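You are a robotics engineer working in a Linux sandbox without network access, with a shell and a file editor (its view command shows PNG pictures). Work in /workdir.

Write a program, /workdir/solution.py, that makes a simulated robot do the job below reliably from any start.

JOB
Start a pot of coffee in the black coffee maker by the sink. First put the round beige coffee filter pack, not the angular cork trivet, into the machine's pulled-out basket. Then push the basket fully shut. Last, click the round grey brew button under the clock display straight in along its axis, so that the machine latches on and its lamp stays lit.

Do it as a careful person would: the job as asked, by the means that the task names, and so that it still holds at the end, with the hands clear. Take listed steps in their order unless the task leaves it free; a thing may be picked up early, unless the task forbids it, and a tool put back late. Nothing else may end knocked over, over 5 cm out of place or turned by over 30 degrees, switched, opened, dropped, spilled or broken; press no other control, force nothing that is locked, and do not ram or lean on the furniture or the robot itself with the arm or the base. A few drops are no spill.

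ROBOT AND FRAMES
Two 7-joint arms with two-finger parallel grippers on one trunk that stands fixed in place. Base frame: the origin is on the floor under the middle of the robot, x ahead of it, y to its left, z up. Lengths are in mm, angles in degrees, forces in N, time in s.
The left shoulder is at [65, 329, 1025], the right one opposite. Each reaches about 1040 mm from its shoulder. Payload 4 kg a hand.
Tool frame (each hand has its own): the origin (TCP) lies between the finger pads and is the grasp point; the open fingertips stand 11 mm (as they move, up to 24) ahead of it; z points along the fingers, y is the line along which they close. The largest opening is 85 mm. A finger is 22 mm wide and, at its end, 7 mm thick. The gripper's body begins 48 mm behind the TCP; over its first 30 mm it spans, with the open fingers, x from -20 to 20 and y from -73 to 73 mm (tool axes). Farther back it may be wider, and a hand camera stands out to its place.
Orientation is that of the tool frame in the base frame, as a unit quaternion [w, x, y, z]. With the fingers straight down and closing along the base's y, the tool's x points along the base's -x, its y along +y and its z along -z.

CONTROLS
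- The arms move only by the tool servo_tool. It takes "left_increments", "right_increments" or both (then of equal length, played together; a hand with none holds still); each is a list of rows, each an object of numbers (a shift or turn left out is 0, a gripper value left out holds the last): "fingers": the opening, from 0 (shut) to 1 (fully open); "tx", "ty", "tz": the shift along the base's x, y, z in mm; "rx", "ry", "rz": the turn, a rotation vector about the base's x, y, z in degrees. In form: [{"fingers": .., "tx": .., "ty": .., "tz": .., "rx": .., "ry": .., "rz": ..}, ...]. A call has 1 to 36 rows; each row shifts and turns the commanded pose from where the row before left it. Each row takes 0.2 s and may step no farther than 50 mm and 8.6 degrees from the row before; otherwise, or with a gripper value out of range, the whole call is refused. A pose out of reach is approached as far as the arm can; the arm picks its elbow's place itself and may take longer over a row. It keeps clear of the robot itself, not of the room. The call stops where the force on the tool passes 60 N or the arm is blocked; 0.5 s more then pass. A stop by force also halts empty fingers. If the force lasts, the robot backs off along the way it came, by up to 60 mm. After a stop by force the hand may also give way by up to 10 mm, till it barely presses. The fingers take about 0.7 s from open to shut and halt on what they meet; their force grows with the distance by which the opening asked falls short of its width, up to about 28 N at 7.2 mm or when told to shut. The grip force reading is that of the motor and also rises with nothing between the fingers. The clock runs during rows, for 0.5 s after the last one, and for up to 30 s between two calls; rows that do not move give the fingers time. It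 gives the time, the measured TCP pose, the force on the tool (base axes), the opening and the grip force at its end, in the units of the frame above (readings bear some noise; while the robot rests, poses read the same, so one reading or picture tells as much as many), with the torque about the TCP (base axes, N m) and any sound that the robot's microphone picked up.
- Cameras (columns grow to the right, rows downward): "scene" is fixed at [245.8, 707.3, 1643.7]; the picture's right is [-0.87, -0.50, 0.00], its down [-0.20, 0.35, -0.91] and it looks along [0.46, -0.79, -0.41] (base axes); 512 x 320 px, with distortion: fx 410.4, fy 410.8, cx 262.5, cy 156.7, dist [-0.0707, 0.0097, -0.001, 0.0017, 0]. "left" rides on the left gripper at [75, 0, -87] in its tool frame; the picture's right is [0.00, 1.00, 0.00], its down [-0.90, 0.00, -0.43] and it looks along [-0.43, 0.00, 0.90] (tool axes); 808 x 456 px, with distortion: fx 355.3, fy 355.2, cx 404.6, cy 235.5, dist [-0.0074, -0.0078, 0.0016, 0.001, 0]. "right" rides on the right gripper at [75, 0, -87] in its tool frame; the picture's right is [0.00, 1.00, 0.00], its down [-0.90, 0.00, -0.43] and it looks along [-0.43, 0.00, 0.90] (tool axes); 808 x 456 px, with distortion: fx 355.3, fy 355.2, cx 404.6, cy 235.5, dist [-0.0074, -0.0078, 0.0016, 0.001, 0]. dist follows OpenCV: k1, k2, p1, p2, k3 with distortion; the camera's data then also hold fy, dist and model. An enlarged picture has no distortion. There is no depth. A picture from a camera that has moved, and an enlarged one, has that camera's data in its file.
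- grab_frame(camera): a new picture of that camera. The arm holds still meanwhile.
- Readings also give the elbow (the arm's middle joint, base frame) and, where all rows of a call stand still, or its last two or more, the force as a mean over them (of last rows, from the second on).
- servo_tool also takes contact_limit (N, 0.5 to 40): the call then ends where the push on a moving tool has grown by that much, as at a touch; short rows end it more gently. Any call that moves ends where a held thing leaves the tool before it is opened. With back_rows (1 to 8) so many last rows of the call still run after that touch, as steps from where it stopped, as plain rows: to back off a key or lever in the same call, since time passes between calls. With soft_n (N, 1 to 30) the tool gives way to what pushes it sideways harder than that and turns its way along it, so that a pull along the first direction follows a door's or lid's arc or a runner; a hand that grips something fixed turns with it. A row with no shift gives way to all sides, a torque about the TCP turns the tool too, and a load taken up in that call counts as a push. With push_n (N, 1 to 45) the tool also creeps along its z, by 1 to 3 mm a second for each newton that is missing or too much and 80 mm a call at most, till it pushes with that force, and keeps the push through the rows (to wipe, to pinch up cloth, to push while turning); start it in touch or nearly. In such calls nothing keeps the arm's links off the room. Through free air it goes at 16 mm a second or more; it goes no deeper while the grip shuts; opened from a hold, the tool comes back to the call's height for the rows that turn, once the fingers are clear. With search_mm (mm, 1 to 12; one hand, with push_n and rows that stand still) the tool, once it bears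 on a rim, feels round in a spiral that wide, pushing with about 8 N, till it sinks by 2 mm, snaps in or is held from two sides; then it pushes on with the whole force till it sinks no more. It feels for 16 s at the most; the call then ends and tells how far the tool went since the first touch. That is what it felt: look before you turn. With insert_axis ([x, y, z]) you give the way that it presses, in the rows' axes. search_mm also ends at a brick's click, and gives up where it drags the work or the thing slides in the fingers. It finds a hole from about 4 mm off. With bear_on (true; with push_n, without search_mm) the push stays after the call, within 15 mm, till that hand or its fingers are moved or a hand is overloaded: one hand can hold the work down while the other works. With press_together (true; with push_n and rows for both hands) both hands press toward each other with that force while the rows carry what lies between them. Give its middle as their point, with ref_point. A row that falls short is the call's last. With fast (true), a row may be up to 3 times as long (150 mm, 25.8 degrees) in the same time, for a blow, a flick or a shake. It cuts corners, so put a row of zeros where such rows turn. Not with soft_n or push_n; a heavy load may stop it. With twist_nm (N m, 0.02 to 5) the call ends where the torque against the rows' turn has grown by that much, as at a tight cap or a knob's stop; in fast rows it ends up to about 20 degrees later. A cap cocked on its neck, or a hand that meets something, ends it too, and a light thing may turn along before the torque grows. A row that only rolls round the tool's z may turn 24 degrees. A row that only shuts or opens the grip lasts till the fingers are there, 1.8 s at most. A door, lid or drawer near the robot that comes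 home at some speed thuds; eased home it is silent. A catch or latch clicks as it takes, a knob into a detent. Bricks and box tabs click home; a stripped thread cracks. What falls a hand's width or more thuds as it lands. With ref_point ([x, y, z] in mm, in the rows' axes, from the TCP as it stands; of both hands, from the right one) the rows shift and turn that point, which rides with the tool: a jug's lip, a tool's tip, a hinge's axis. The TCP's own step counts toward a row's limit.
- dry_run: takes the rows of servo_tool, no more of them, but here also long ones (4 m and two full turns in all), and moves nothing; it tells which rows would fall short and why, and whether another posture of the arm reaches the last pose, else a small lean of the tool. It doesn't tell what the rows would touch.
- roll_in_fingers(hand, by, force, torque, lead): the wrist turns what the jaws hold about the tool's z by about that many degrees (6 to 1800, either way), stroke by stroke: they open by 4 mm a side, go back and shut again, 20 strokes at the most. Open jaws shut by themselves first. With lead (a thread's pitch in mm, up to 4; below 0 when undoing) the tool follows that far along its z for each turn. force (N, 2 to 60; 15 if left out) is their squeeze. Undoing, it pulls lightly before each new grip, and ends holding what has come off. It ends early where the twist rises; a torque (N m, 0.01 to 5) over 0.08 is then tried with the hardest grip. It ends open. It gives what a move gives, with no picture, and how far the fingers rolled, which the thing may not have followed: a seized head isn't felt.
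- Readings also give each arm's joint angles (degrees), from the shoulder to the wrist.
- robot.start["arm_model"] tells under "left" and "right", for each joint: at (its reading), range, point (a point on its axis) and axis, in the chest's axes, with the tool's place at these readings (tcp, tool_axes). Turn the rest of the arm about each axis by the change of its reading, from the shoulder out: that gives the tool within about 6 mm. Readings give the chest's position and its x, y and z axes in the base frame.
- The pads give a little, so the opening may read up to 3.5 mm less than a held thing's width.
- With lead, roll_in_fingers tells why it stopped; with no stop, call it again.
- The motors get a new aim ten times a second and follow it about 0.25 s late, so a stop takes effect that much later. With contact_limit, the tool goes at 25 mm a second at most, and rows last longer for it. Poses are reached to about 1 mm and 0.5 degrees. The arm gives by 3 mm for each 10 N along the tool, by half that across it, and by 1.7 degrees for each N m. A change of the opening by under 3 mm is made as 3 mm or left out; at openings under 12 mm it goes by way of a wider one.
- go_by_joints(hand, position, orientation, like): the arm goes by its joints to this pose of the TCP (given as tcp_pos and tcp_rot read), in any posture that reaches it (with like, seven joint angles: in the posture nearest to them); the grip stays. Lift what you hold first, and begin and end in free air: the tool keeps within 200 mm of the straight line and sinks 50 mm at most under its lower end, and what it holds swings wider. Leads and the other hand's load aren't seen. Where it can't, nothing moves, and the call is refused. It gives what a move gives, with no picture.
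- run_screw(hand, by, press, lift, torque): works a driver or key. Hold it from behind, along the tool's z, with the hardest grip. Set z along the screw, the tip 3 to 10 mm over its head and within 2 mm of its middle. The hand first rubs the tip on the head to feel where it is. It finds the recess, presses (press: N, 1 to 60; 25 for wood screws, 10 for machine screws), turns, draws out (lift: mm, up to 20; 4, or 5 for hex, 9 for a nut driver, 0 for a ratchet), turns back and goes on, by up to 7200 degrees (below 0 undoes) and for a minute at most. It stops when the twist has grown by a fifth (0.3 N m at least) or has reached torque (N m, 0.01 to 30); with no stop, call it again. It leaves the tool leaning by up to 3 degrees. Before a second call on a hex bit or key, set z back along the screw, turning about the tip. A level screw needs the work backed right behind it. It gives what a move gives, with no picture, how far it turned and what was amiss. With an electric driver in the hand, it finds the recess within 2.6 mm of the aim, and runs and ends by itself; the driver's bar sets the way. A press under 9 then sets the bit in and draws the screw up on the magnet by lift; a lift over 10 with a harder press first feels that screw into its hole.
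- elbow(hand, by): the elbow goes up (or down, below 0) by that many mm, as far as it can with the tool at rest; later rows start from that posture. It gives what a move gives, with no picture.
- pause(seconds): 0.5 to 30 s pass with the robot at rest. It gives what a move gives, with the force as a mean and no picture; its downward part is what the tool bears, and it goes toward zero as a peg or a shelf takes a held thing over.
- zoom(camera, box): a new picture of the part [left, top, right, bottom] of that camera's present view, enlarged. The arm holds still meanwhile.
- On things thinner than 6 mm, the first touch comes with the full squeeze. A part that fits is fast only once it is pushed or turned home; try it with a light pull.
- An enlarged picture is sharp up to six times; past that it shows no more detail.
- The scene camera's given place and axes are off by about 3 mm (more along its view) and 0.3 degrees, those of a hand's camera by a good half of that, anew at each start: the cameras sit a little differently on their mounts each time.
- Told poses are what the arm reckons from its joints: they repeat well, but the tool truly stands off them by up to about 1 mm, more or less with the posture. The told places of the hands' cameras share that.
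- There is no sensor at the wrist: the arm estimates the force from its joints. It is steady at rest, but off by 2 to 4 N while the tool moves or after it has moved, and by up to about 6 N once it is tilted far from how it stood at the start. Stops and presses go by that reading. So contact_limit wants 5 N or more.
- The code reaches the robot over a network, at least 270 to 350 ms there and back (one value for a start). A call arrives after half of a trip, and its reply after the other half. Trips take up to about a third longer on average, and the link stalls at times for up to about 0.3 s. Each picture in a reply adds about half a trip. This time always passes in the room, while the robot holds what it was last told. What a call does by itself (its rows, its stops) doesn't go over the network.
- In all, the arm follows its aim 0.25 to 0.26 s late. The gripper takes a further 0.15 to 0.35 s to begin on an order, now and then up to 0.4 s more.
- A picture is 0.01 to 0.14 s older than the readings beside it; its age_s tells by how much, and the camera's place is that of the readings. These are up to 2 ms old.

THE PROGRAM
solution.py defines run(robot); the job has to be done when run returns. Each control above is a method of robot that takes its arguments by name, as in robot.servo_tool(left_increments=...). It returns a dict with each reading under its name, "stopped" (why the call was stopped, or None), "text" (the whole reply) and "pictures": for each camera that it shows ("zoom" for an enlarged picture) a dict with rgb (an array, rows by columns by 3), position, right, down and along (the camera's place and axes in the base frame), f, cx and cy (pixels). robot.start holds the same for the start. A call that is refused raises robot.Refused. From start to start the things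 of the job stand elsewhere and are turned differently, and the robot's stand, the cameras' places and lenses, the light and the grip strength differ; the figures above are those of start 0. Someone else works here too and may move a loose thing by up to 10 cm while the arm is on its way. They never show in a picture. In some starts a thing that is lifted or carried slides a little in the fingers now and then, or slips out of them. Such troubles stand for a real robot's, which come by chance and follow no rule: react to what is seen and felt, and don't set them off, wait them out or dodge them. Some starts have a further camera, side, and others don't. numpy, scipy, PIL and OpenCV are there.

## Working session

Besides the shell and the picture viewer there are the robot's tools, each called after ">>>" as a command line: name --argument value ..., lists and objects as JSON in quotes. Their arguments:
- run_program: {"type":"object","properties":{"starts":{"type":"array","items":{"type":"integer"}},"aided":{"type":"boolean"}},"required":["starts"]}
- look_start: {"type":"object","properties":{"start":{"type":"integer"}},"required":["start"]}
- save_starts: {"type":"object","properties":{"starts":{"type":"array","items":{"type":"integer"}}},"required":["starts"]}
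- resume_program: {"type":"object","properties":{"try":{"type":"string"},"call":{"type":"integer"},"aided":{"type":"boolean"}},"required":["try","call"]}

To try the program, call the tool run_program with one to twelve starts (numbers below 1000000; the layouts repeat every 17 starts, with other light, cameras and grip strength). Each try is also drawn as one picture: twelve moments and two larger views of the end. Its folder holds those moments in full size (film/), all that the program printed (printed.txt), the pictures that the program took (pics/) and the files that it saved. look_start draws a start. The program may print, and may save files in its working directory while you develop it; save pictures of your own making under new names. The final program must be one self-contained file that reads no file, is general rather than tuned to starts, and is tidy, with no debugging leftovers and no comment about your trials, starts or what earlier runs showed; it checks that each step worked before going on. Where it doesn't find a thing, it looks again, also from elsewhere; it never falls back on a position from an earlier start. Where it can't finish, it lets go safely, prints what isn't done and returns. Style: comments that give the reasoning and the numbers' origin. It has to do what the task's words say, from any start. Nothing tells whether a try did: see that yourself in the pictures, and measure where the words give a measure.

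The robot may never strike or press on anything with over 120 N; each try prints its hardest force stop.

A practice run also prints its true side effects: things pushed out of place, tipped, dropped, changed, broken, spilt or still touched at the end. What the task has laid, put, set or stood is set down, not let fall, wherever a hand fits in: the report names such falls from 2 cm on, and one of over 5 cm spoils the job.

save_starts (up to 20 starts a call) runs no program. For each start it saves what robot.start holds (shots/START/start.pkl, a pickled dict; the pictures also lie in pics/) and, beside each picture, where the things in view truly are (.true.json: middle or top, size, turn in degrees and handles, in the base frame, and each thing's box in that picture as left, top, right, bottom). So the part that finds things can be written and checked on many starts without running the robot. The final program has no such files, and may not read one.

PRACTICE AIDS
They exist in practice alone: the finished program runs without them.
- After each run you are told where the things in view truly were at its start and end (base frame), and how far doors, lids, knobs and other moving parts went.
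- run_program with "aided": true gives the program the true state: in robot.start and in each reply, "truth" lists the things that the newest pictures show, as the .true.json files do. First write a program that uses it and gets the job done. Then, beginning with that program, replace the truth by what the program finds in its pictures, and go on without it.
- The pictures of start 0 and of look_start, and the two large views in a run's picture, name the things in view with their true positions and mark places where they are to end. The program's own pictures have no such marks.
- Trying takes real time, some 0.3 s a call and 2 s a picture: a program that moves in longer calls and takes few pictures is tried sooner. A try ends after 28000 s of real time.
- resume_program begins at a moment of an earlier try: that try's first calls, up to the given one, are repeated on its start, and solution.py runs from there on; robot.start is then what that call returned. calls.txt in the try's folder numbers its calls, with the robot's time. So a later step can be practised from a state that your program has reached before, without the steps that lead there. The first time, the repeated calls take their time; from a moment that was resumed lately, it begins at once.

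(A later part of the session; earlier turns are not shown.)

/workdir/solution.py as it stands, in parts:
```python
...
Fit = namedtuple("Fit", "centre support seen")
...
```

```bash
cd /workdir; cat > dev/short.py <<'E'
import sys,re
for f in sys.argv[1:]:
    print('==',f)
    for l in open(f+'/printed.txt'):
        l=l.strip().replace('DBG ','').replace('np.float64','').replace('Fit(centre=array','').replace('stopped in row','STOP').replace(' hand): the force on the tool changed by as much as was asked; the','touch')
        l=re.sub(r'(\d+\.\d)\d+',r'\1',l) if not l.startswith(('pack','machine','panel')) else re.sub(r'(\d+\.\d\d)\d+',r'\1',l)
        l=re.sub(r'\s+',' ',l).replace(', ',',').replace(' []','')
        if l.startswith('pack'):
            if float(l.split(']')[1].split()[0])<0.45: continue
        print(l)
E
python3 dev/short.py runs/007_start0 | head -64;  python3 dev/short.py runs/007_start5 | grep -v "^left" | head -52
```

```text
== runs/007_start0
left 4.8 [ 373.7 335.4 1129.1] [-0.3,-1.0,0.2] 85.2 0.0 [67.2,-3.7,65.4,92.8,3.4,88.8,25.8] [60.0,352.8,1444.8]
left 8.5 [ 514.1 265.1 1199. ] [1.6,2.8,2.1] 85.2 0.0 [83.3,-40.6,73.1,142.9,19.6,-32.4,22.6] [38.0,598.1,1347.9]
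left 14.7 [ 502.9 134.9 1199.1] [1.8,1.9,2.4] 85.2 0.1 [26.0,-2.7,9.5,144.5,14.3,-52.7,-8.2] [44.9,343.0,1445.3]
clock [ 831.4 63.3 1204.3] 0.0
left 17.1 [ 639.4 87.7 1169.7] [1.0,2.0,3.4] 85.2 0.0 [42.2,20.5,6.7,121.6,-36.1,-56.1,19.0] [172.9,235.0,1419.0]
left 20.1 [ 681.7 186.1 1169.8] [1.8,0.4,2.7] 85.2 0.0 [-3.5,25.3,6.4,113.3,55.8,-66.2,-34.9] [240.2,346.9,1405.1]
machine ([ 830.69,63.89,1169.00]),support=(0.90),seen=(1.0)) ([ 828.52,-103.03 ,1154.50]),support=(0.7),seen=(1.0)) -35.01 137.97
left 22.4 [ 601. 225.6 1168.2] [2.4,0.9,3.7] 85.2 0.1 [-7.6,16.4,8.1,129.7,54.3,-70.6,-28.4] [178.0,351.0,1428.0]
right 27.8 [ 373.9 -335.8 1129.1] [-1.8,-0.3,0.2] 85.2 0.1 [69.7,-3.7,67.7,92.7,3.5,89.0,1.9] [60.9,-353.1,1444.9]
right 30.7 [ 519.7 -123.3 1099.7] [-3.2,-3.2,0.7] 85.2 0.1 [69.2,1.4,29.8,116.6,57.4,31.2,-78.2] [71.1,-319.1,1445.2]
pack [ 686.2 -101.7 933.5] 1.0 1.0 180.84 148.52 105.93
pack [ 686.2 -101.6 933.5] 1.0 1.0 180.81 148.52 105.91
grasp [ 686.2 -101.6 933.4] 3.9 48
right 34.5 [ 616. -107.3 963.1] [-1.7,-2.5,1.6] 85.2 0.0 [48.5,25.7,24.4,109.1,39.2,10.8,-62.2] [186.8,-195.9,1403.0]
pack [ 687.6 -102.4 931.9] 1.0 1.0 174.76 139.14 92.74
right 39.0 [ 655.2 -104.3 943.8] [-3.0,-1.3,0.5] 85.2 0.0 [41.7,30.9,19.2,103.0,37.0,10.8,-58.7] [227.0,-188.8,1384.9]
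pack [ 687.4 -102.3 932. ] 0.99 1.0 167.49 130.70 85.78
right 42.8 [ 687.2 -101.7 943.1] [-3.5,-1.2,0.1] 85.2 0.1 [36.0,33.7,13.9,97.0,35.3,13.5,-54.9] [253.0,-196.8,1374.1]
pack [ 687.3 -102.4 933. ] 1.0 0.58 146.14 117.99 81.59
right 47.0 [ 687. -101.4 935.3] [-4.1,-2.0,5.9] 85.2 0.5 [37.2,34.5,15.7,97.8,35.6,11.4,-56.0] [254.0,-190.1,1371.1]
right 48.5 [ 686.9 -101.8 936.7] [-4.3,-2.5,5.8] 81.9 23.7 [37.5,34.4,16.1,97.9,35.6,11.4,-56.3] [252.9,-188.9,1371.1]
right 50.6 [ 686.8 -102. 952.1] [-3.0,-2.0,-0.2] 80.1 23.5 [35.4,32.7,12.9,96.5,34.6,14.6,-54.0] [250.0,-202.1,1378.0]
right 51.7 [ 687.5 -101.6 957.1] [-2.0,-2.6,1.1] 79.5 23.5 [35.4,32.3,13.0,96.5,34.7,14.5,-53.9] [248.2,-202.9,1379.9]
pack [ 689.5 -102.3 949.8] 0.87 0.54 140.54 109.56 75.29
right 53.8 [694.3 -91.7 956.5] [-3.6,-2.2,-0.3] 79.5 23.2 [35.7,33.6,12.3,93.9,34.2,16.7,-53.5] [253.0,-197.9,1375.1]
right 57.0 [ 693.8 -91.9 1181.4] [-3.2,-2.0,-0.1] 79.5 22.4 [26.3,23.7,-1.9,66.1,20.8,52.7,-31.0] [213.1,-259.9,1409.9]
pack [ 694.9 -92. 1174.6] 0.89 0.51 153.45 115.02 74.84
offset [ 1.1 -0.1 -6.7 ]
right 60.6 [ 827.3 -102.8 1171.1] [-3.2,-3.3,-0.1] 79.5 22.3 [19.4,44.1,-3.7,32.5,15.3,63.0,-18.8] [338.1,-238.0,1326.9]
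right 62.8 [ 827.4 -102.6 1151.7] [-3.4,-2.4,1.2] 79.5 22.7 [19.7,44.0,-3.2,35.9,15.7,60.5,-20.1] [336.9,-236.2,1328.2]
right 68.1 [ 828.2 -102.4 1140.3] [-3.9,-2.4,5.9] 79.5 22.6 [19.8,43.2,-2.8,40.1,16.1,56.6,-21.2] [333.0,-238.1,1332.0]
right 70.7 [ 827.3 -101.5 1142.1] [-2.1,-2.7,1.0] 85.2 0.2 [19.7,43.4,-3.1,39.0,15.9,57.7,-20.3] [334.0,-238.2,1330.8]
right 72.9 [ 827.7 -102.5 1174.2] [-2.9,-0.1,1.2] 85.2 0.0 [19.7,45.0,-3.4,30.0,15.1,65.0,-18.2] [341.0,-235.1,1322.8]
right 74.0 [ 826.6 -101.6 1183.3] [-1.3,-1.2,0.1] 85.2 0.0 [20.1,45.5,-3.2,27.3,15.2,67.2,-18.3] [342.8,-231.9,1319.8]
right 77.2 [ 683.9 -110.9 1182.3] [-2.7,-1.1,0.6] 85.2 0.0 [24.5,20.9,-1.7,70.1,19.0,50.6,-28.6] [198.0,-273.0,1418.1]
right 78.2 [ 683.9 -110.9 1182.2] [-2.6,-1.1,0.7] 85.2 0.0 [24.5,20.9,-1.7,70.1,19.0,50.6,-28.6] [199.1,-273.0,1418.0]
right 79.3 [ 683.9 -110.9 1182.2] [-2.6,-1.1,0.7] 85.2 0.0 [24.5,20.9,-1.7,70.1,19.0,50.6,-28.6] [199.1,-273.0,1418.0]
right 80.3 [ 683.9 -110.9 1182.2] [-2.6,-1.2,0.6] 85.2 0.0 [24.5,20.9,-1.7,70.1,19.0,50.6,-28.6] [199.1,-273.0,1418.0]
right 81.8 [ 703.7 -111.4 1198.2] [-4.0,-1.3,0.2] 85.2 0.1 [28.6,18.7,2.8,77.9,28.5,36.8,-37.9] [180.9,-270.0,1423.0]
pack [ 833.5 -101.6 1130.1] 0.82 1.0 145.16 110.92 74.50
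pack [ 833.1 -101.7 1130.3] 0.75 1.0 145.23 110.94 74.52
pack [ 833.6 -101.6 1130. ] 0.82 1.0 145.15 110.92 74.52
pack [ 833.4 -101.6 1130.2] 0.81 1.0 145.17 110.92 74.50
in basket [ 4.9 1.4 -3.3]
right 83.4 [ 703.8 -111.4 1197.2] [-4.0,-1.7,-0.1] 85.2 0.1 [28.6,18.7,2.9,78.1,28.7,36.7,-38.0] [180.9,-270.0,1423.0]
right 84.6 [ 683.5 -113. 1197.9] [-2.8,-1.8,1.4] 85.2 0.1 [30.3,16.1,3.5,81.7,30.3,36.3,-40.2] [163.9,-276.0,1428.8]
right 87.3 [ 729.5 -235. 1142.4] [-5.0,-2.2,1.9] 0.0 21.2 [-29.8,33.4,-23.2,97.5,80.4,-48.9,-46.4] [255.9,-449.1,1378.0]
right 88.8 [ 741.4 -219.1 1142.3] [-5.7,-2.8,2.2] 0.0 21.6 [-27.6,34.3,-23.6,95.9,79.2,-46.8,-46.1] [265.0,-444.0,1374.0]
right 96.8 [ 824.2 -100.9 1142. ] [-6.1,-3.6,1.1] 0.0 21.5 [-12.0,43.1,-25.0,80.4,73.5,-33.3,-45.6] [337.9,-395.0,1334.1]
right 103.2 [ 830.4 -90.6 1141.6] [-5.7,-3.2,2.8] 0.0 21.5 [-10.5,43.7,-25.0,78.9,73.3,-31.5,-46.1] [343.0,-389.0,1330.9] STOP 27 (righttouch
push 3.5
right 105.0 [ 816.3 -110.8 1142. ] [-4.6,-2.2,3.2] 0.0 21.8 [-13.0,41.7,-24.8,82.2,74.1,-33.3,-46.0] [328.9,-397.7,1340.9]
left 107.0 [ 708.1 149.2 1169.7] [1.8,1.8,2.5] 85.2 0.0 [2.3,26.0,3.0,111.9,43.4,-57.7,-28.4] [245.1,327.9,1403.0]
panel ([ 830.73,63.96,1168.55 ]),support=(1.0),seen=(1.0)) ([ 909.62,12.74,1151.93]),support=(0.76),seen=(1.0)) -3.31
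right 109.7 [ 729. -235.1 1142.5] [-5.0,-1.5,3.3] 0.0 21.3 [-30.1,33.7,-23.5,97.6,80.2,-49.4,-45.3] [256.8,-451.1,1376.0]
left 112.0 [ 787. 95.3 1168.4] [1.1,1.6,1.3] 0.0 16.0 [8.3,34.4,2.4,96.1,39.6,-48.7,-30.2] [296.0,301.0,1372.0]
left 114.4 [ 805.8 80.2 1168.1] [1.4,2.0,2.3] 0.0 15.8 [9.4,36.6,2.0,91.7,39.3,-46.2,-30.8] [308.0,293.9,1363.0]
left 119.5 [ 811.9 76.6 1167.9] [0.3,3.4,2.2] 0.0 15.9 [9.7,37.3,1.8,90.3,39.2,-45.4,-31.0] [312.1,293.1,1359.1] STOP 21 (lefttouch ['heard: click']
press 1.3
left 121.4 [ 795.3 88.6 1169.6] [2.4,1.5,2.2] 0.0 15.4 [8.6,35.2,1.8,94.1,39.4,-47.4,-30.2] [300.9,299.0,1367.9]
left 122.8 [ 732. 132.1 1167.7] [1.9,0.6,2.8] 0.0 15.8 [4.1,28.6,2.1,107.6,41.3,-54.9,-27.9] [261.0,320.9,1393.9]
lamp 231.1 213.9
left 128.7 [ 602. 224.5 1168.5] [2.6,1.1,2.5] 0.0 16.1 [-9.9,16.7,5.5,129.1,55.1,-70.2,-28.5] [178.9,356.1,1428.0]
== runs/007_start5
clock [ 796.4 30.5 1204.6] 0.3
machine ([ 798.05,30.89,1168.17]),support=(0.93),seen=(1.0)) ([ 799.06,-136.63,1153.67]),support=(0.64),seen=(1.0)) -33.78 138.68
right 25.2 [ 373.9 -335.2 1129.6] [0.4,-0.1,-0.8] 85.3 0.0 [-119.4,-3.5,-110.7,89.6,-3.5,89.4,13.9] [63.0,-294.7,1444.1]
right 27.9 [ 491. -165.1 1098.9] [0.2,2.0,-2.7] 85.3 0.1 [-122.9,4.7,-155.9,122.1,57.8,26.9,-72.2] [27.9,-346.9,1444.1]
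pack [ 749.7 -226.1 937.1] 0.85 1.0 203.94 170.70 125.01
pack [ 749.7 -226.1 937.1] 0.85 1.0 203.94 170.70 125.01
grasp [ 749.6 -226.0 937.1] 5.2 48
right 32.3 [ 680.7 -233. 966.6] [-1.3,0.9,-0.6] 85.3 0.1 [-166.6,-26.2,-171.7,104.8,-17.1,7.6,13.9] [237.0,-269.2,1402.1]
pack [ 755.4 -228.4 932.1] 0.99 1.0 209.76 175.56 128.16
pack [ 755.4 -228.4 932.1] 0.99 1.0 209.76 175.56 128.16
right 37.1 [ 722.7 -231.2 944.7] [-0.3,2.6,0.2] 85.3 0.2 [-160.9,-33.4,-161.4,98.2,-51.7,11.5,45.9] [275.0,-237.0,1375.0]
pack [ 755.6 -228.6 931.5] 1.0 1.0 159.10 123.99 80.89
pack [ 728.3 -326.6 932.6] 0.46 0.36 74.87 56.37 33.60
right 41.0 [ 754.8 -229.4 943.3] [0.5,2.2,-2.2] 85.3 0.0 [-151.8,-39.9,-144.9,91.2,-65.0,21.4,52.1] [293.1,-186.0,1345.0]
pack [ 756. -227.6 931.3] 1.0 0.64 200.98 171.21 125.99
right 45.5 [ 755.9 -228.5 935.8] [-0.3,1.6,-0.6] 85.3 0.2 [-150.7,-41.3,-143.0,91.3,-69.1,22.2,55.2] [296.0,-178.0,1339.0] STOP 15 (righttouch
right 46.7 [ 756. -228.4 936.8] [0.1,1.7,-1.9] 85.3 0.0 [-150.7,-41.2,-142.9,91.2,-69.1,22.3,55.1] [296.0,-178.0,1339.0]
right 48.1 [ 756.1 -228.5 937.7] [-1.1,1.6,0.8] 82.1 23.3 [-150.7,-41.1,-142.8,91.2,-69.0,22.3,55.1] [294.8,-178.1,1339.0]
right 49.8 [ 756.3 -228.9 957.3] [-0.2,1.9,-2.8] 82.1 23.2 [-148.8,-40.4,-139.2,89.8,-65.4,25.5,50.7] [286.9,-173.0,1342.9]
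pack [ 757.4 -227.7 949.2] 1.0 0.56 166.17 140.50 102.80
right 54.0 [ 663.9 -127.9 957.8] [-0.8,-0.1,-1.8] 80.7 20.4 [-124.8,-37.3,-128.4,101.3,-63.3,19.7,39.0] [194.9,-108.0,1355.9]
right 57.2 [ 664.2 -128.1 1182.4] [-0.6,2.7,-3.0] 80.7 20.4 [-115.9,-31.8,-103.7,73.8,-39.9,55.8,13.4] [146.9,-120.1,1379.0]
pack [ 663.9 -126.5 1173.9] 1.0 0.51 193.01 154.11 103.85
offset [-0.2 1.6 -8.4]
right 60.9 [ 799.7 -138.3 1168.9] [-0.6,3.7,-1.4] 79.7 23.5 [-142.3,-45.0,-115.2,46.7,-49.4,64.0,11.2] [289.0,-133.9,1317.8]
right 62.4 [ 799.5 -138.1 1152.1] [-0.6,2.6,-1.5] 78.3 20.4 [-141.0,-45.2,-115.3,50.2,-50.0,61.3,12.9] [285.9,-128.0,1317.0]
right 67.2 [ 799. -137.5 1142.5] [-0.3,1.7,-0.7] 78.3 20.2 [-140.3,-45.4,-115.3,52.1,-50.7,59.9,13.7] [283.9,-124.9,1316.0] STOP 20 (righttouch
right 68.7 [ 799.2 -137.8 1142. ] [0.3,1.9,-2.0] 85.3 0.0 [-140.7,-45.7,-115.3,51.3,-50.4,60.7,13.4] [287.0,-125.0,1315.0]
right 70.6 [ 798.8 -138.1 1182.3] [-1.3,0.9,-1.4] 85.3 0.1 [-143.7,-45.2,-114.4,42.8,-49.8,67.4,9.7] [294.9,-138.9,1316.9]
right 73.2 [ 654.9 -150.1 1180.9] [-2.0,1.8,-1.0] 85.3 0.1 [-115.2,-29.4,-103.0,77.4,-39.4,54.2,15.9] [138.0,-133.1,1388.0]
right 74.2 [ 655.3 -150.6 1181.1] [-1.9,1.6,-0.7] 85.3 0.0 [-115.4,-29.4,-103.0,77.2,-39.4,54.4,16.0] [139.0,-133.0,1387.9]
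right 75.2 [ 655.3 -151. 1180.9] [-1.9,1.6,-0.7] 85.3 0.1 [-115.4,-29.4,-103.0,77.2,-39.4,54.4,16.0] [139.0,-133.0,1387.9]
right 76.2 [ 654.5 -149.9 1180.9] [-1.4,1.7,-0.9] 85.3 0.1 [-115.1,-29.4,-102.9,77.3,-39.3,54.3,15.8] [137.9,-133.1,1388.1]
right 77.6 [ 674.6 -148.7 1196.6] [-1.4,1.1,-1.3] 85.3 0.1 [-110.9,-27.8,-102.5,84.2,-42.4,39.2,20.0] [120.1,-137.1,1394.0]
pack [ 798.6 -136.6 1135.1] 0.81 1.0 163.38 131.21 89.53
pack [ 798.5 -136.7 1135.2] 0.76 1.0 163.38 131.21 89.53
pack [ 798.5 -136.6 1135.2] 0.81 1.0 163.40 131.23 89.55
pack [ 798.6 -136.6 1135.2] 0.81 1.0 163.40 131.24 89.55
in basket [-0.4 0.0 2.4]
right 79.2 [ 674.6 -148.7 1196.7] [-1.7,1.3,-1.6] 85.3 0.1 [-110.9,-27.7,-102.5,84.3,-42.5,39.1,20.1] [120.1,-138.0,1394.1]
right 80.3 [ 654.6 -150.1 1196.5] [-1.2,1.2,-2.2] 85.3 0.0 [-105.7,-26.0,-99.3,87.6,-40.7,37.7,19.4] [99.0,-144.0,1399.9]
right 84.8 [ 702.9 -270.9 1141.3] [-0.2,4.7,-3.4] 0.0 19.0 [-175.1,-36.1,-137.2,99.6,-110.6,88.1,124.2] [309.0,-292.1,1361.9]
right 86.8 [ 714.2 -255.5 1141.3] [-0.4,4.2,-5.5] 0.0 18.7 [-171.1,-37.9,-133.5,97.8,-112.8,88.4,121.8] [316.0,-273.9,1353.9]
right 94.9 [ 793.7 -136.5 1140.8] [-1.9,4.0,-3.4] 0.0 19.5 [-156.5,-46.0,-129.1,85.9,-124.8,76.3,112.7] [334.1,-192.9,1313.1]
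right 96.7 [ 796.1 -133.2 1141.2] [-1.9,3.1,-3.8] 0.0 18.7 [-156.2,-46.2,-129.0,85.4,-125.0,75.8,112.3] [335.1,-192.0,1312.0]
right 100.7 [ 798.5 -128.6 1141.1] [-2.3,3.2,-4.1] 0.0 18.9 [-155.8,-46.5,-128.9,84.8,-125.3,75.3,111.9] [335.0,-189.0,1311.0] STOP 16 (righttouch
push -2.0
right 102.5 [ 784.3 -149.4 1141.8] [-1.2,6.3,-3.0] 0.0 19.0 [-156.8,-45.5,-127.8,87.8,-124.5,78.5,113.2] [333.0,-196.2,1316.1]
panel ([ 797.96,30.76,1168.62]),support=(1.0),seen=(1.0)) ([ 876.89,-20.31,1152.46 ]),support=(0.79),seen=(1.0)) -1.43
right 106.9 [ 702.9 -271.4 1140.3] [-1.9,5.0,-4.3] 0.0 19.2 [-168.2,-41.1,-124.1,99.3,-115.9,96.1,120.5] [331.0,-257.9,1338.9]
press 0.6
```

View /workdir/runs/007_start10/film.png

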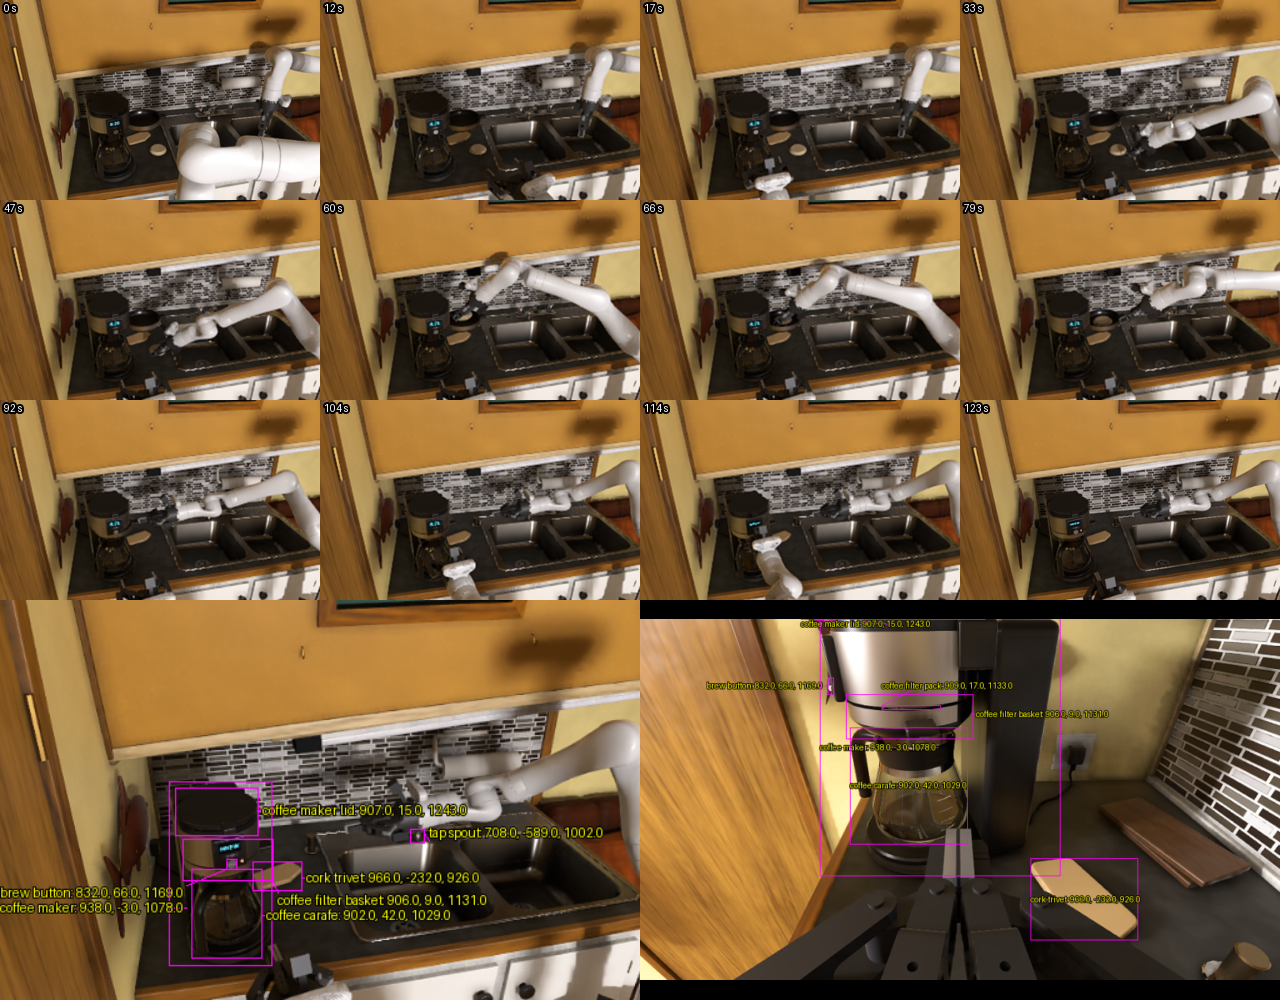

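```bash
cd /workdir && wc -l solution.py && sed -n 1,330p solution.py
```

```text
723 solution.py
"""Start a pot of coffee: filter pack into the basket, basket shut, brew button.

The left hand's camera measures the machine, the right hand fetches the pack
and pushes the basket home, and the left hand, which faces the control panel,
presses the button. Every place comes from this run's pictures; the constants
are the shapes of the things and of the hand. Lengths in mm, angles in degrees.
"""
from collections import namedtuple

import cv2
import numpy as np
from scipy.ndimage import map_coordinates, maximum_filter
from scipy.spatial.transform import Rotation

UP = np.array([0.0, 0.0, 1.0])

# The machine's shape, measured by triangulation with the hand cameras.
BUTTON_RADIUS = 9.4
CLOCK_ABOVE_BUTTON = 35.0
LAMP_RIGHT_OF_BUTTON = 21.0
PANEL_BEHIND_BUTTON = 4.0       # the clock and the lamp lie this far behind its face
AXIS_BEHIND_BUTTON = 94.0       # upright axis of the head, the shut basket and the carafe
BUTTON_ABOVE_COUNTER = 249.0
RIM_BELOW_BUTTON = 14.5
BASKET_RADIUS = 78.5
BAND_HEIGHT = 18.5              # the metal band that runs round the basket under its rim
BASKET_DEPTH = 31.0
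BASKET_TRAVEL = 140.0
TAB_REACH = 107.0               # from the basket's middle to the end of its tab
TAB_BELOW_RIM = 16.0

# The pack is a puck with chamfered faces, widest along a low band at mid-height.
PACK_RADIUS = 41.8
PACK_HEIGHT = 20.0
PACK_BAND = 6.0

# The hand. Its camera always rides on top, where it is clear of the counter.
SHUT_TIP = 24.0                 # shut fingertips ahead of the TCP
CORNER_DROP = 15.0              # lowest corner of a slanted open finger under the TCP
WRIST_BEHIND = 310.0
WRIST_REACH = 718.0             # 1040 mm of reach less the hand, and a little bend left
RIGHT_SHOULDER = np.array([65.0, -329.0, 1025.0])
HAND_BALLS = np.array(          # x, y, z in the tool frame and radius: the open hand's bulk
    [[0, side * y, z, r] for side in (-1, 1)
     for y, z, r in ((46, 0, 12), (50, -22, 14), (56, -48, 20), (42, -75, 26))]
    + [[82, 0, -99, 22]]
    + [[58, y, -151, 24] for y in (-30, 0, 30)]
    + [[0, 0, z, 46] for z in range(-110, -351, -30)], float)

# The pack rises to the rim this far from the basket's middle: both radii and 15 mm.
LIFT_DISTANCE = 135.0
# Fingers point this far left of the button's axis while they carry the pack. That
# keeps the hand between the head and the tab, and the wrist before the wall cabinet.
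CARRY_ANGLE = 39.0
# The force estimate wanders by up to 4 N in motion, so a touch needs more than that.
TOUCH = 6.0


class Trouble(Exception):
    """A step did not work."""


def direction(heading):
    """The level unit vector at this angle from the base's x."""
    return np.array([np.cos(np.radians(heading)), np.sin(np.radians(heading)), 0.0])


def bearing(vector):
    return np.degrees(np.arctan2(vector[1], vector[0]))


def level(point, z):
    return np.array([point[0], point[1], z])


def aim(heading, pitch):
    """Fingers along the heading and pitched down, closing level, camera on top."""
    sin, cos = np.sin(np.radians(pitch)), np.cos(np.radians(pitch))
    z = cos * direction(heading) - sin * UP
    x = sin * direction(heading) + cos * UP
    return Rotation.from_matrix(np.column_stack([x, np.cross(z, x), z]))


# ---------------------------------------------------------------- seeing

class View:
    """A picture with its camera model and the part that the fingers hide."""

    def __init__(self, picture, fingers=()):
        self.rgb = cv2.GaussianBlur(picture["rgb"].astype(np.float32), (0, 0), 0.8)
        # Steps in the logarithm don't depend on exposure, colour cast or shadow.
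        self.tone = np.log(self.rgb + 12)
        self.eye = np.array(picture["position"], float)
        self.axes = np.array([picture[k] for k in ("right", "down", "along")], float)
        self.focal = np.array([picture["f"], picture.get("fy", picture["f"])])
        self.centre = np.array([picture["cx"], picture["cy"]])
        self.dist = np.array(picture.get("dist", np.zeros(5)), float)
        self.free = np.ones(self.rgb.shape[:2], np.uint8)
        for corners in fingers:
            hull = cv2.convexHull(np.round(self.pixels(corners)).astype(np.int32))
            cv2.fillConvexPoly(self.free, hull, 0)

    def pixels(self, points):
        x, y, z = np.moveaxis((points - self.eye) @ self.axes.T, -1, 0)
        # The clamps put what lies behind or far beside the lens outside the picture.
        x, y = (np.clip(c / np.maximum(z, 1e-3), -1.6, 1.6) for c in (x, y))
        k1, k2, p1, p2, k3 = self.dist
        r2 = x * x + y * y
        radial = 1 + r2 * (k1 + r2 * (k2 + r2 * k3))
        u = x * radial + 2 * p1 * x * y + p2 * (r2 + 2 * x * x)
        v = y * radial + 2 * p2 * x * y + p1 * (r2 + 2 * y * y)
        return np.stack([u, v], -1) * self.focal + self.centre

    def ray(self, pixel):
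        flat = (np.array(pixel, float) - self.centre) / self.focal
        x, y = cv2.undistortPoints(flat.reshape(1, 1, 2), np.eye(3), self.dist).ravel()
        ray = np.array([x, y, 1.0]) @ self.axes
        return ray / np.linalg.norm(ray)

    def sample(self, image, points, order=1):
        """The image's three channels at these places; NaN where they can't be seen."""
        where = np.moveaxis(self.pixels(points), -1, 0)[::-1]
        values = np.stack([map_coordinates(image[..., c], where, order=order) for c in range(3)], -1)
        values[map_coordinates(self.free, where, order=0) == 0] = np.nan
        return values

    def colour(self, points):
        """Median colour of those places that can be seen."""
        values = self.sample(self.rgb, points)
        values = values[~np.isnan(values[:, 0])]
        return np.median(values, axis=0) if len(values) else np.zeros(3)


def circle(count, first=(1, 0, 0), second=(0, 1, 0)):
    """Unit spokes and tangents of a circle in the plane of two axes."""
    angles = np.linspace(0, 2 * np.pi, count, endpoint=False)[:, None]
    first, second = np.array(first, float), np.array(second, float)
    return (np.cos(angles) * first + np.sin(angles) * second,
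            np.cos(angles) * second - np.sin(angles) * first)


# An outline gives, for a camera at to_eye from a thing's middle, points on the edges of
# its bright part, the tangents there, and the directions from bright to dark.

def pack_outline(to_eye):
    spokes, tangents = circle(72)
    # Where the band faces the camera its lower edge bounds the pack, elsewhere its upper.
    height = np.where(spokes @ to_eye > PACK_RADIUS, -PACK_BAND / 2, PACK_BAND / 2)
    return PACK_RADIUS * spokes + height[:, None] * UP, tangents, spokes


def band_outline(to_eye):
    """Both edges of the near side of the basket's band, from the rim's middle."""
    spokes, tangents = circle(90)
    near = spokes @ to_eye > BASKET_RADIUS + 0.03 * np.linalg.norm(to_eye)
    top, ups = BASKET_RADIUS * spokes[near], np.tile(UP, (near.sum(), 1))
    return (np.vstack([top, top - BAND_HEIGHT * UP]), np.vstack([tangents[near]] * 2),
            np.vstack([ups, -ups]))


def button_outline(heading):
    spokes, tangents = circle(36, direction(heading + 90), UP)
    return lambda to_eye: (BUTTON_RADIUS * spokes, tangents, spokes)


def grid(centre, spans, step):
    """Places round the centre, as an array indexed by x, y and z."""
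    steps = [np.arange(-(span // step), span // step + 1) * step for span in spans]
    return centre + np.stack(np.meshgrid(*steps, indexing="ij"), -1)


def likely_places(views, outline, places, gap, count=1):
    """The places of a grid where the outline best parts bright from dark, best first."""
    score = np.zeros(places.shape[:-1])
    middle = places.reshape(-1, 3).mean(axis=0)
    for view in views:
        points, _, outward = outline(view.eye - middle)
        for point, out in zip(points[::2], outward[::2]):
            inner, outer = (view.sample(view.tone, places + point + s * gap * out, 0) for s in (-1, 1))
            # Each point's say is capped, so that a few strong edges can't outvote the shape.
            score += np.nan_to_num(np.clip((inner - outer).mean(axis=-1), -0.2, 0.45))
    peaks = score == maximum_filter(score, 7)
    return places[peaks][np.argsort(-score[peaks])[:count]]


Fit = namedtuple("Fit", "centre support seen")


def fit_outline(views, outline, centre, reach, known=()):
    """Move an outline onto the pictures' edges, except along the known directions.

    Tells what share of its visible part lies on an edge, and what share is visible.
    """
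    centre = np.array(centre, float)
    for span in (reach, reach, reach / 2, 2.0, 2.0):
        offsets = np.arange(-span - 1, span + 1.01, 0.25)
        normals, misses, strengths, visible = [], [], [], []
        for view in views:
            points, tangents, outward = outline(view.eye - centre)
            profile = view.sample(view.tone, centre + points[:, None] + outward[:, None] * offsets[:, None])
            visible.append(~np.isnan(profile).any(axis=(1, 2)))
            # The fall over 2 mm in the best channel: red against the counter, blue against wood.
            fall = np.nan_to_num(profile[:, :-8] - profile[:, 8:]).max(axis=-1)
            # An edge holds the outline's point to the plane through the eye and the tangent.
            normal = np.cross(tangents, centre + points - view.eye)
            normal /= np.linalg.norm(normal, axis=1, keepdims=True)
            normals.append(normal)
            misses.append(offsets[4:-4][fall.argmax(axis=1)] * (normal * outward).sum(axis=1))
            strengths.append(fall.max(axis=1))
        normals, misses, strengths, visible = map(np.concatenate, (normals, misses, strengths, visible))
        edge = visible & (strengths > 0.12)
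        if edge.sum() < 10:
            return Fit(centre, 0.0, visible.mean())
        stiffness = 0.02 * np.eye(3) + sum(1e4 * np.outer(k, k) for k in known)
        shift = np.zeros(3)
        for scale in np.geomspace(span, 0.7, 8):
            weighted = normals.T * edge / (1 + ((misses - normals @ shift) / scale) ** 2) ** 2
            shift = np.linalg.solve(weighted @ normals + stiffness, weighted @ misses)
        centre += shift
    on_edge = edge & (np.abs(misses - normals @ shift) < 1.0)
    return Fit(centre, on_edge.sum() / visible.sum(), visible.mean())


def find_clock(view):
    """The ray to the middle of the clock, the only strongly cyan thing, or None."""
    red, green, blue = np.moveaxis(view.rgb, -1, 0)
    glow = np.minimum(green, blue) - 1.3 * red
    mask = cv2.dilate((glow > 10).astype(np.uint8), np.ones((5, 5), np.uint8))
    count, labels, boxes, _ = cv2.connectedComponentsWithStats(mask)
    sums = np.bincount(labels.ravel(), np.maximum(glow, 0).ravel())
    sums[0] = 0
    if count < 2 or sums.max() < 400:
        return None
    left, top, width, height, _ = boxes[sums.argmax()]
    window = np.s_[top:top + height, left:left + width]
    # The digits outshine their glow, and their box is centred whatever the time.
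    light = np.where(blue[window] > red[window], blue[window], 0)
    rows, columns = np.nonzero(light > 0.7 * light.max())
    return view.ray([left + (columns.min() + columns.max()) / 2, top + (rows.min() + rows.max()) / 2])


def crossing(eyes, rays):
    """The point nearest to all rays, and by how much the farthest misses it."""
    across = [np.eye(3) - np.outer(ray, ray) for ray in rays]
    point = np.linalg.lstsq(sum(across), sum(a @ e for a, e in zip(across, eyes)), rcond=None)[0]
    return point, max(np.linalg.norm(a @ (point - e)) for a, e in zip(across, eyes))


def find_pack(view, near, span, known=()):
    """The pack's middle within span of a place, or None.

    The trivet has the same colour, but its straight sides fit half a circle at best.
    """
    spokes, _ = circle(12)
    top = np.vstack([r * spokes for r in (10, 20, 28)]) + PACK_HEIGHT / 2 * UP
    best = None
    for place in likely_places([view], pack_outline, grid(near, (span, span, 0), 4.0), 5.0, 5):
        fit = fit_outline([view], pack_outline, place, 7.0, known)
        red, green, blue = view.colour(fit.centre + top)
        beige = red > 70 and red > 0.95 * green and green > 0.95 * blue and blue > 0.3 * red
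        print("DBG pack", np.round(fit.centre, 1), round(fit.support, 2), round(fit.seen, 2), red, green, blue)
        if (beige and fit.support > 0.62 and fit.seen > 0.45 and abs(fit.centre[2] - near[2]) < 30
                and (best is None or fit.support > best.support)):
            best = fit
    return None if best is None else best.centre


class Machine:
    """Where the coffee maker stands, from its button and its basket's rim."""

    def __init__(self, button, basket):
        self.button, self.basket = button, basket
        # The basket slides square to the button's axis, so the two fix the machine's turn.
        span = (basket - button)[:2]
        self.opening = np.sqrt(max(span @ span - AXIS_BEHIND_BUTTON ** 2, 0))
        self.heading = bearing(span) + np.degrees(np.arctan2(self.opening, AXIS_BEHIND_BUTTON))
        self.inward = direction(self.heading)
        self.shutward = direction(self.heading + 90)
        self.counter = button[2] - BUTTON_ABOVE_COUNTER

    def clearance(self, position, rotation):
        """Distance from the open hand to the machine, taken as upright cylinders."""
        axis = self.button + AXIS_BEHIND_BUTTON * self.inward
        rim = self.basket[2]
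        solids = ((axis, 88, self.counter, rim + 100),                           # base, carafe, head
                  (axis + 115 * self.inward, 70, self.counter, rim + 100),       # water tower
                  (self.basket, 80, rim - 21, rim),                              # band
                  (self.basket, 60, rim - 45, rim),                              # bowl
                  (self.basket - 92 * self.shutward, 23, rim - 22, rim - 10))    # tab
        balls = position + rotation.apply(HAND_BALLS[:, :3])
        gaps = [np.hypot(np.maximum(np.linalg.norm((balls - centre)[:, :2], axis=1) - radius, 0),
                         balls[:, 2] - np.clip(balls[:, 2], low, high))
                for centre, radius, low, high in solids]
        return np.min(gaps - HAND_BALLS[:, 3])


# ---------------------------------------------------------------- moving

class Arm:
    def __init__(self, robot, side):
        self.robot, self.side, self.reply = robot, side, robot.start

    def reading(self, name):
        return self.reply[f"{self.side}_{name}"]

    @property
    def position(self):
        return np.array(self.reading("tcp_pos"), float)

    @property
    def rotation(self):
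        return Rotation.from_quat(np.roll(self.reading("tcp_rot"), -1))

    @property
    def heading(self):
        return bearing(self.rotation.apply([0, 1, 0])) + 90

    @property
    def width(self):
        return self.reading("gripper_width")

    def play(self, rows, **options):
        """Run rows in as few calls as allowed; tells why they stopped, or None."""
        for first in range(0, len(rows), 36):
            self.reply = self.robot.servo_tool(**{f"{self.side}_increments": rows[first:first + 36]}, **options)
            print("DBG", self.side, self.reply["t"], self.position, self.reading("force"), self.width, self.reading("gripper_force"), self.reading("joint angles"), self.reading("elbow"), (self.reply["stopped"] or "")[:90], [l for l in self.reply["text"].split("\n") if "heard" in l])
            if self.reply["stopped"]:
                break
        return self.reply["stopped"]
```

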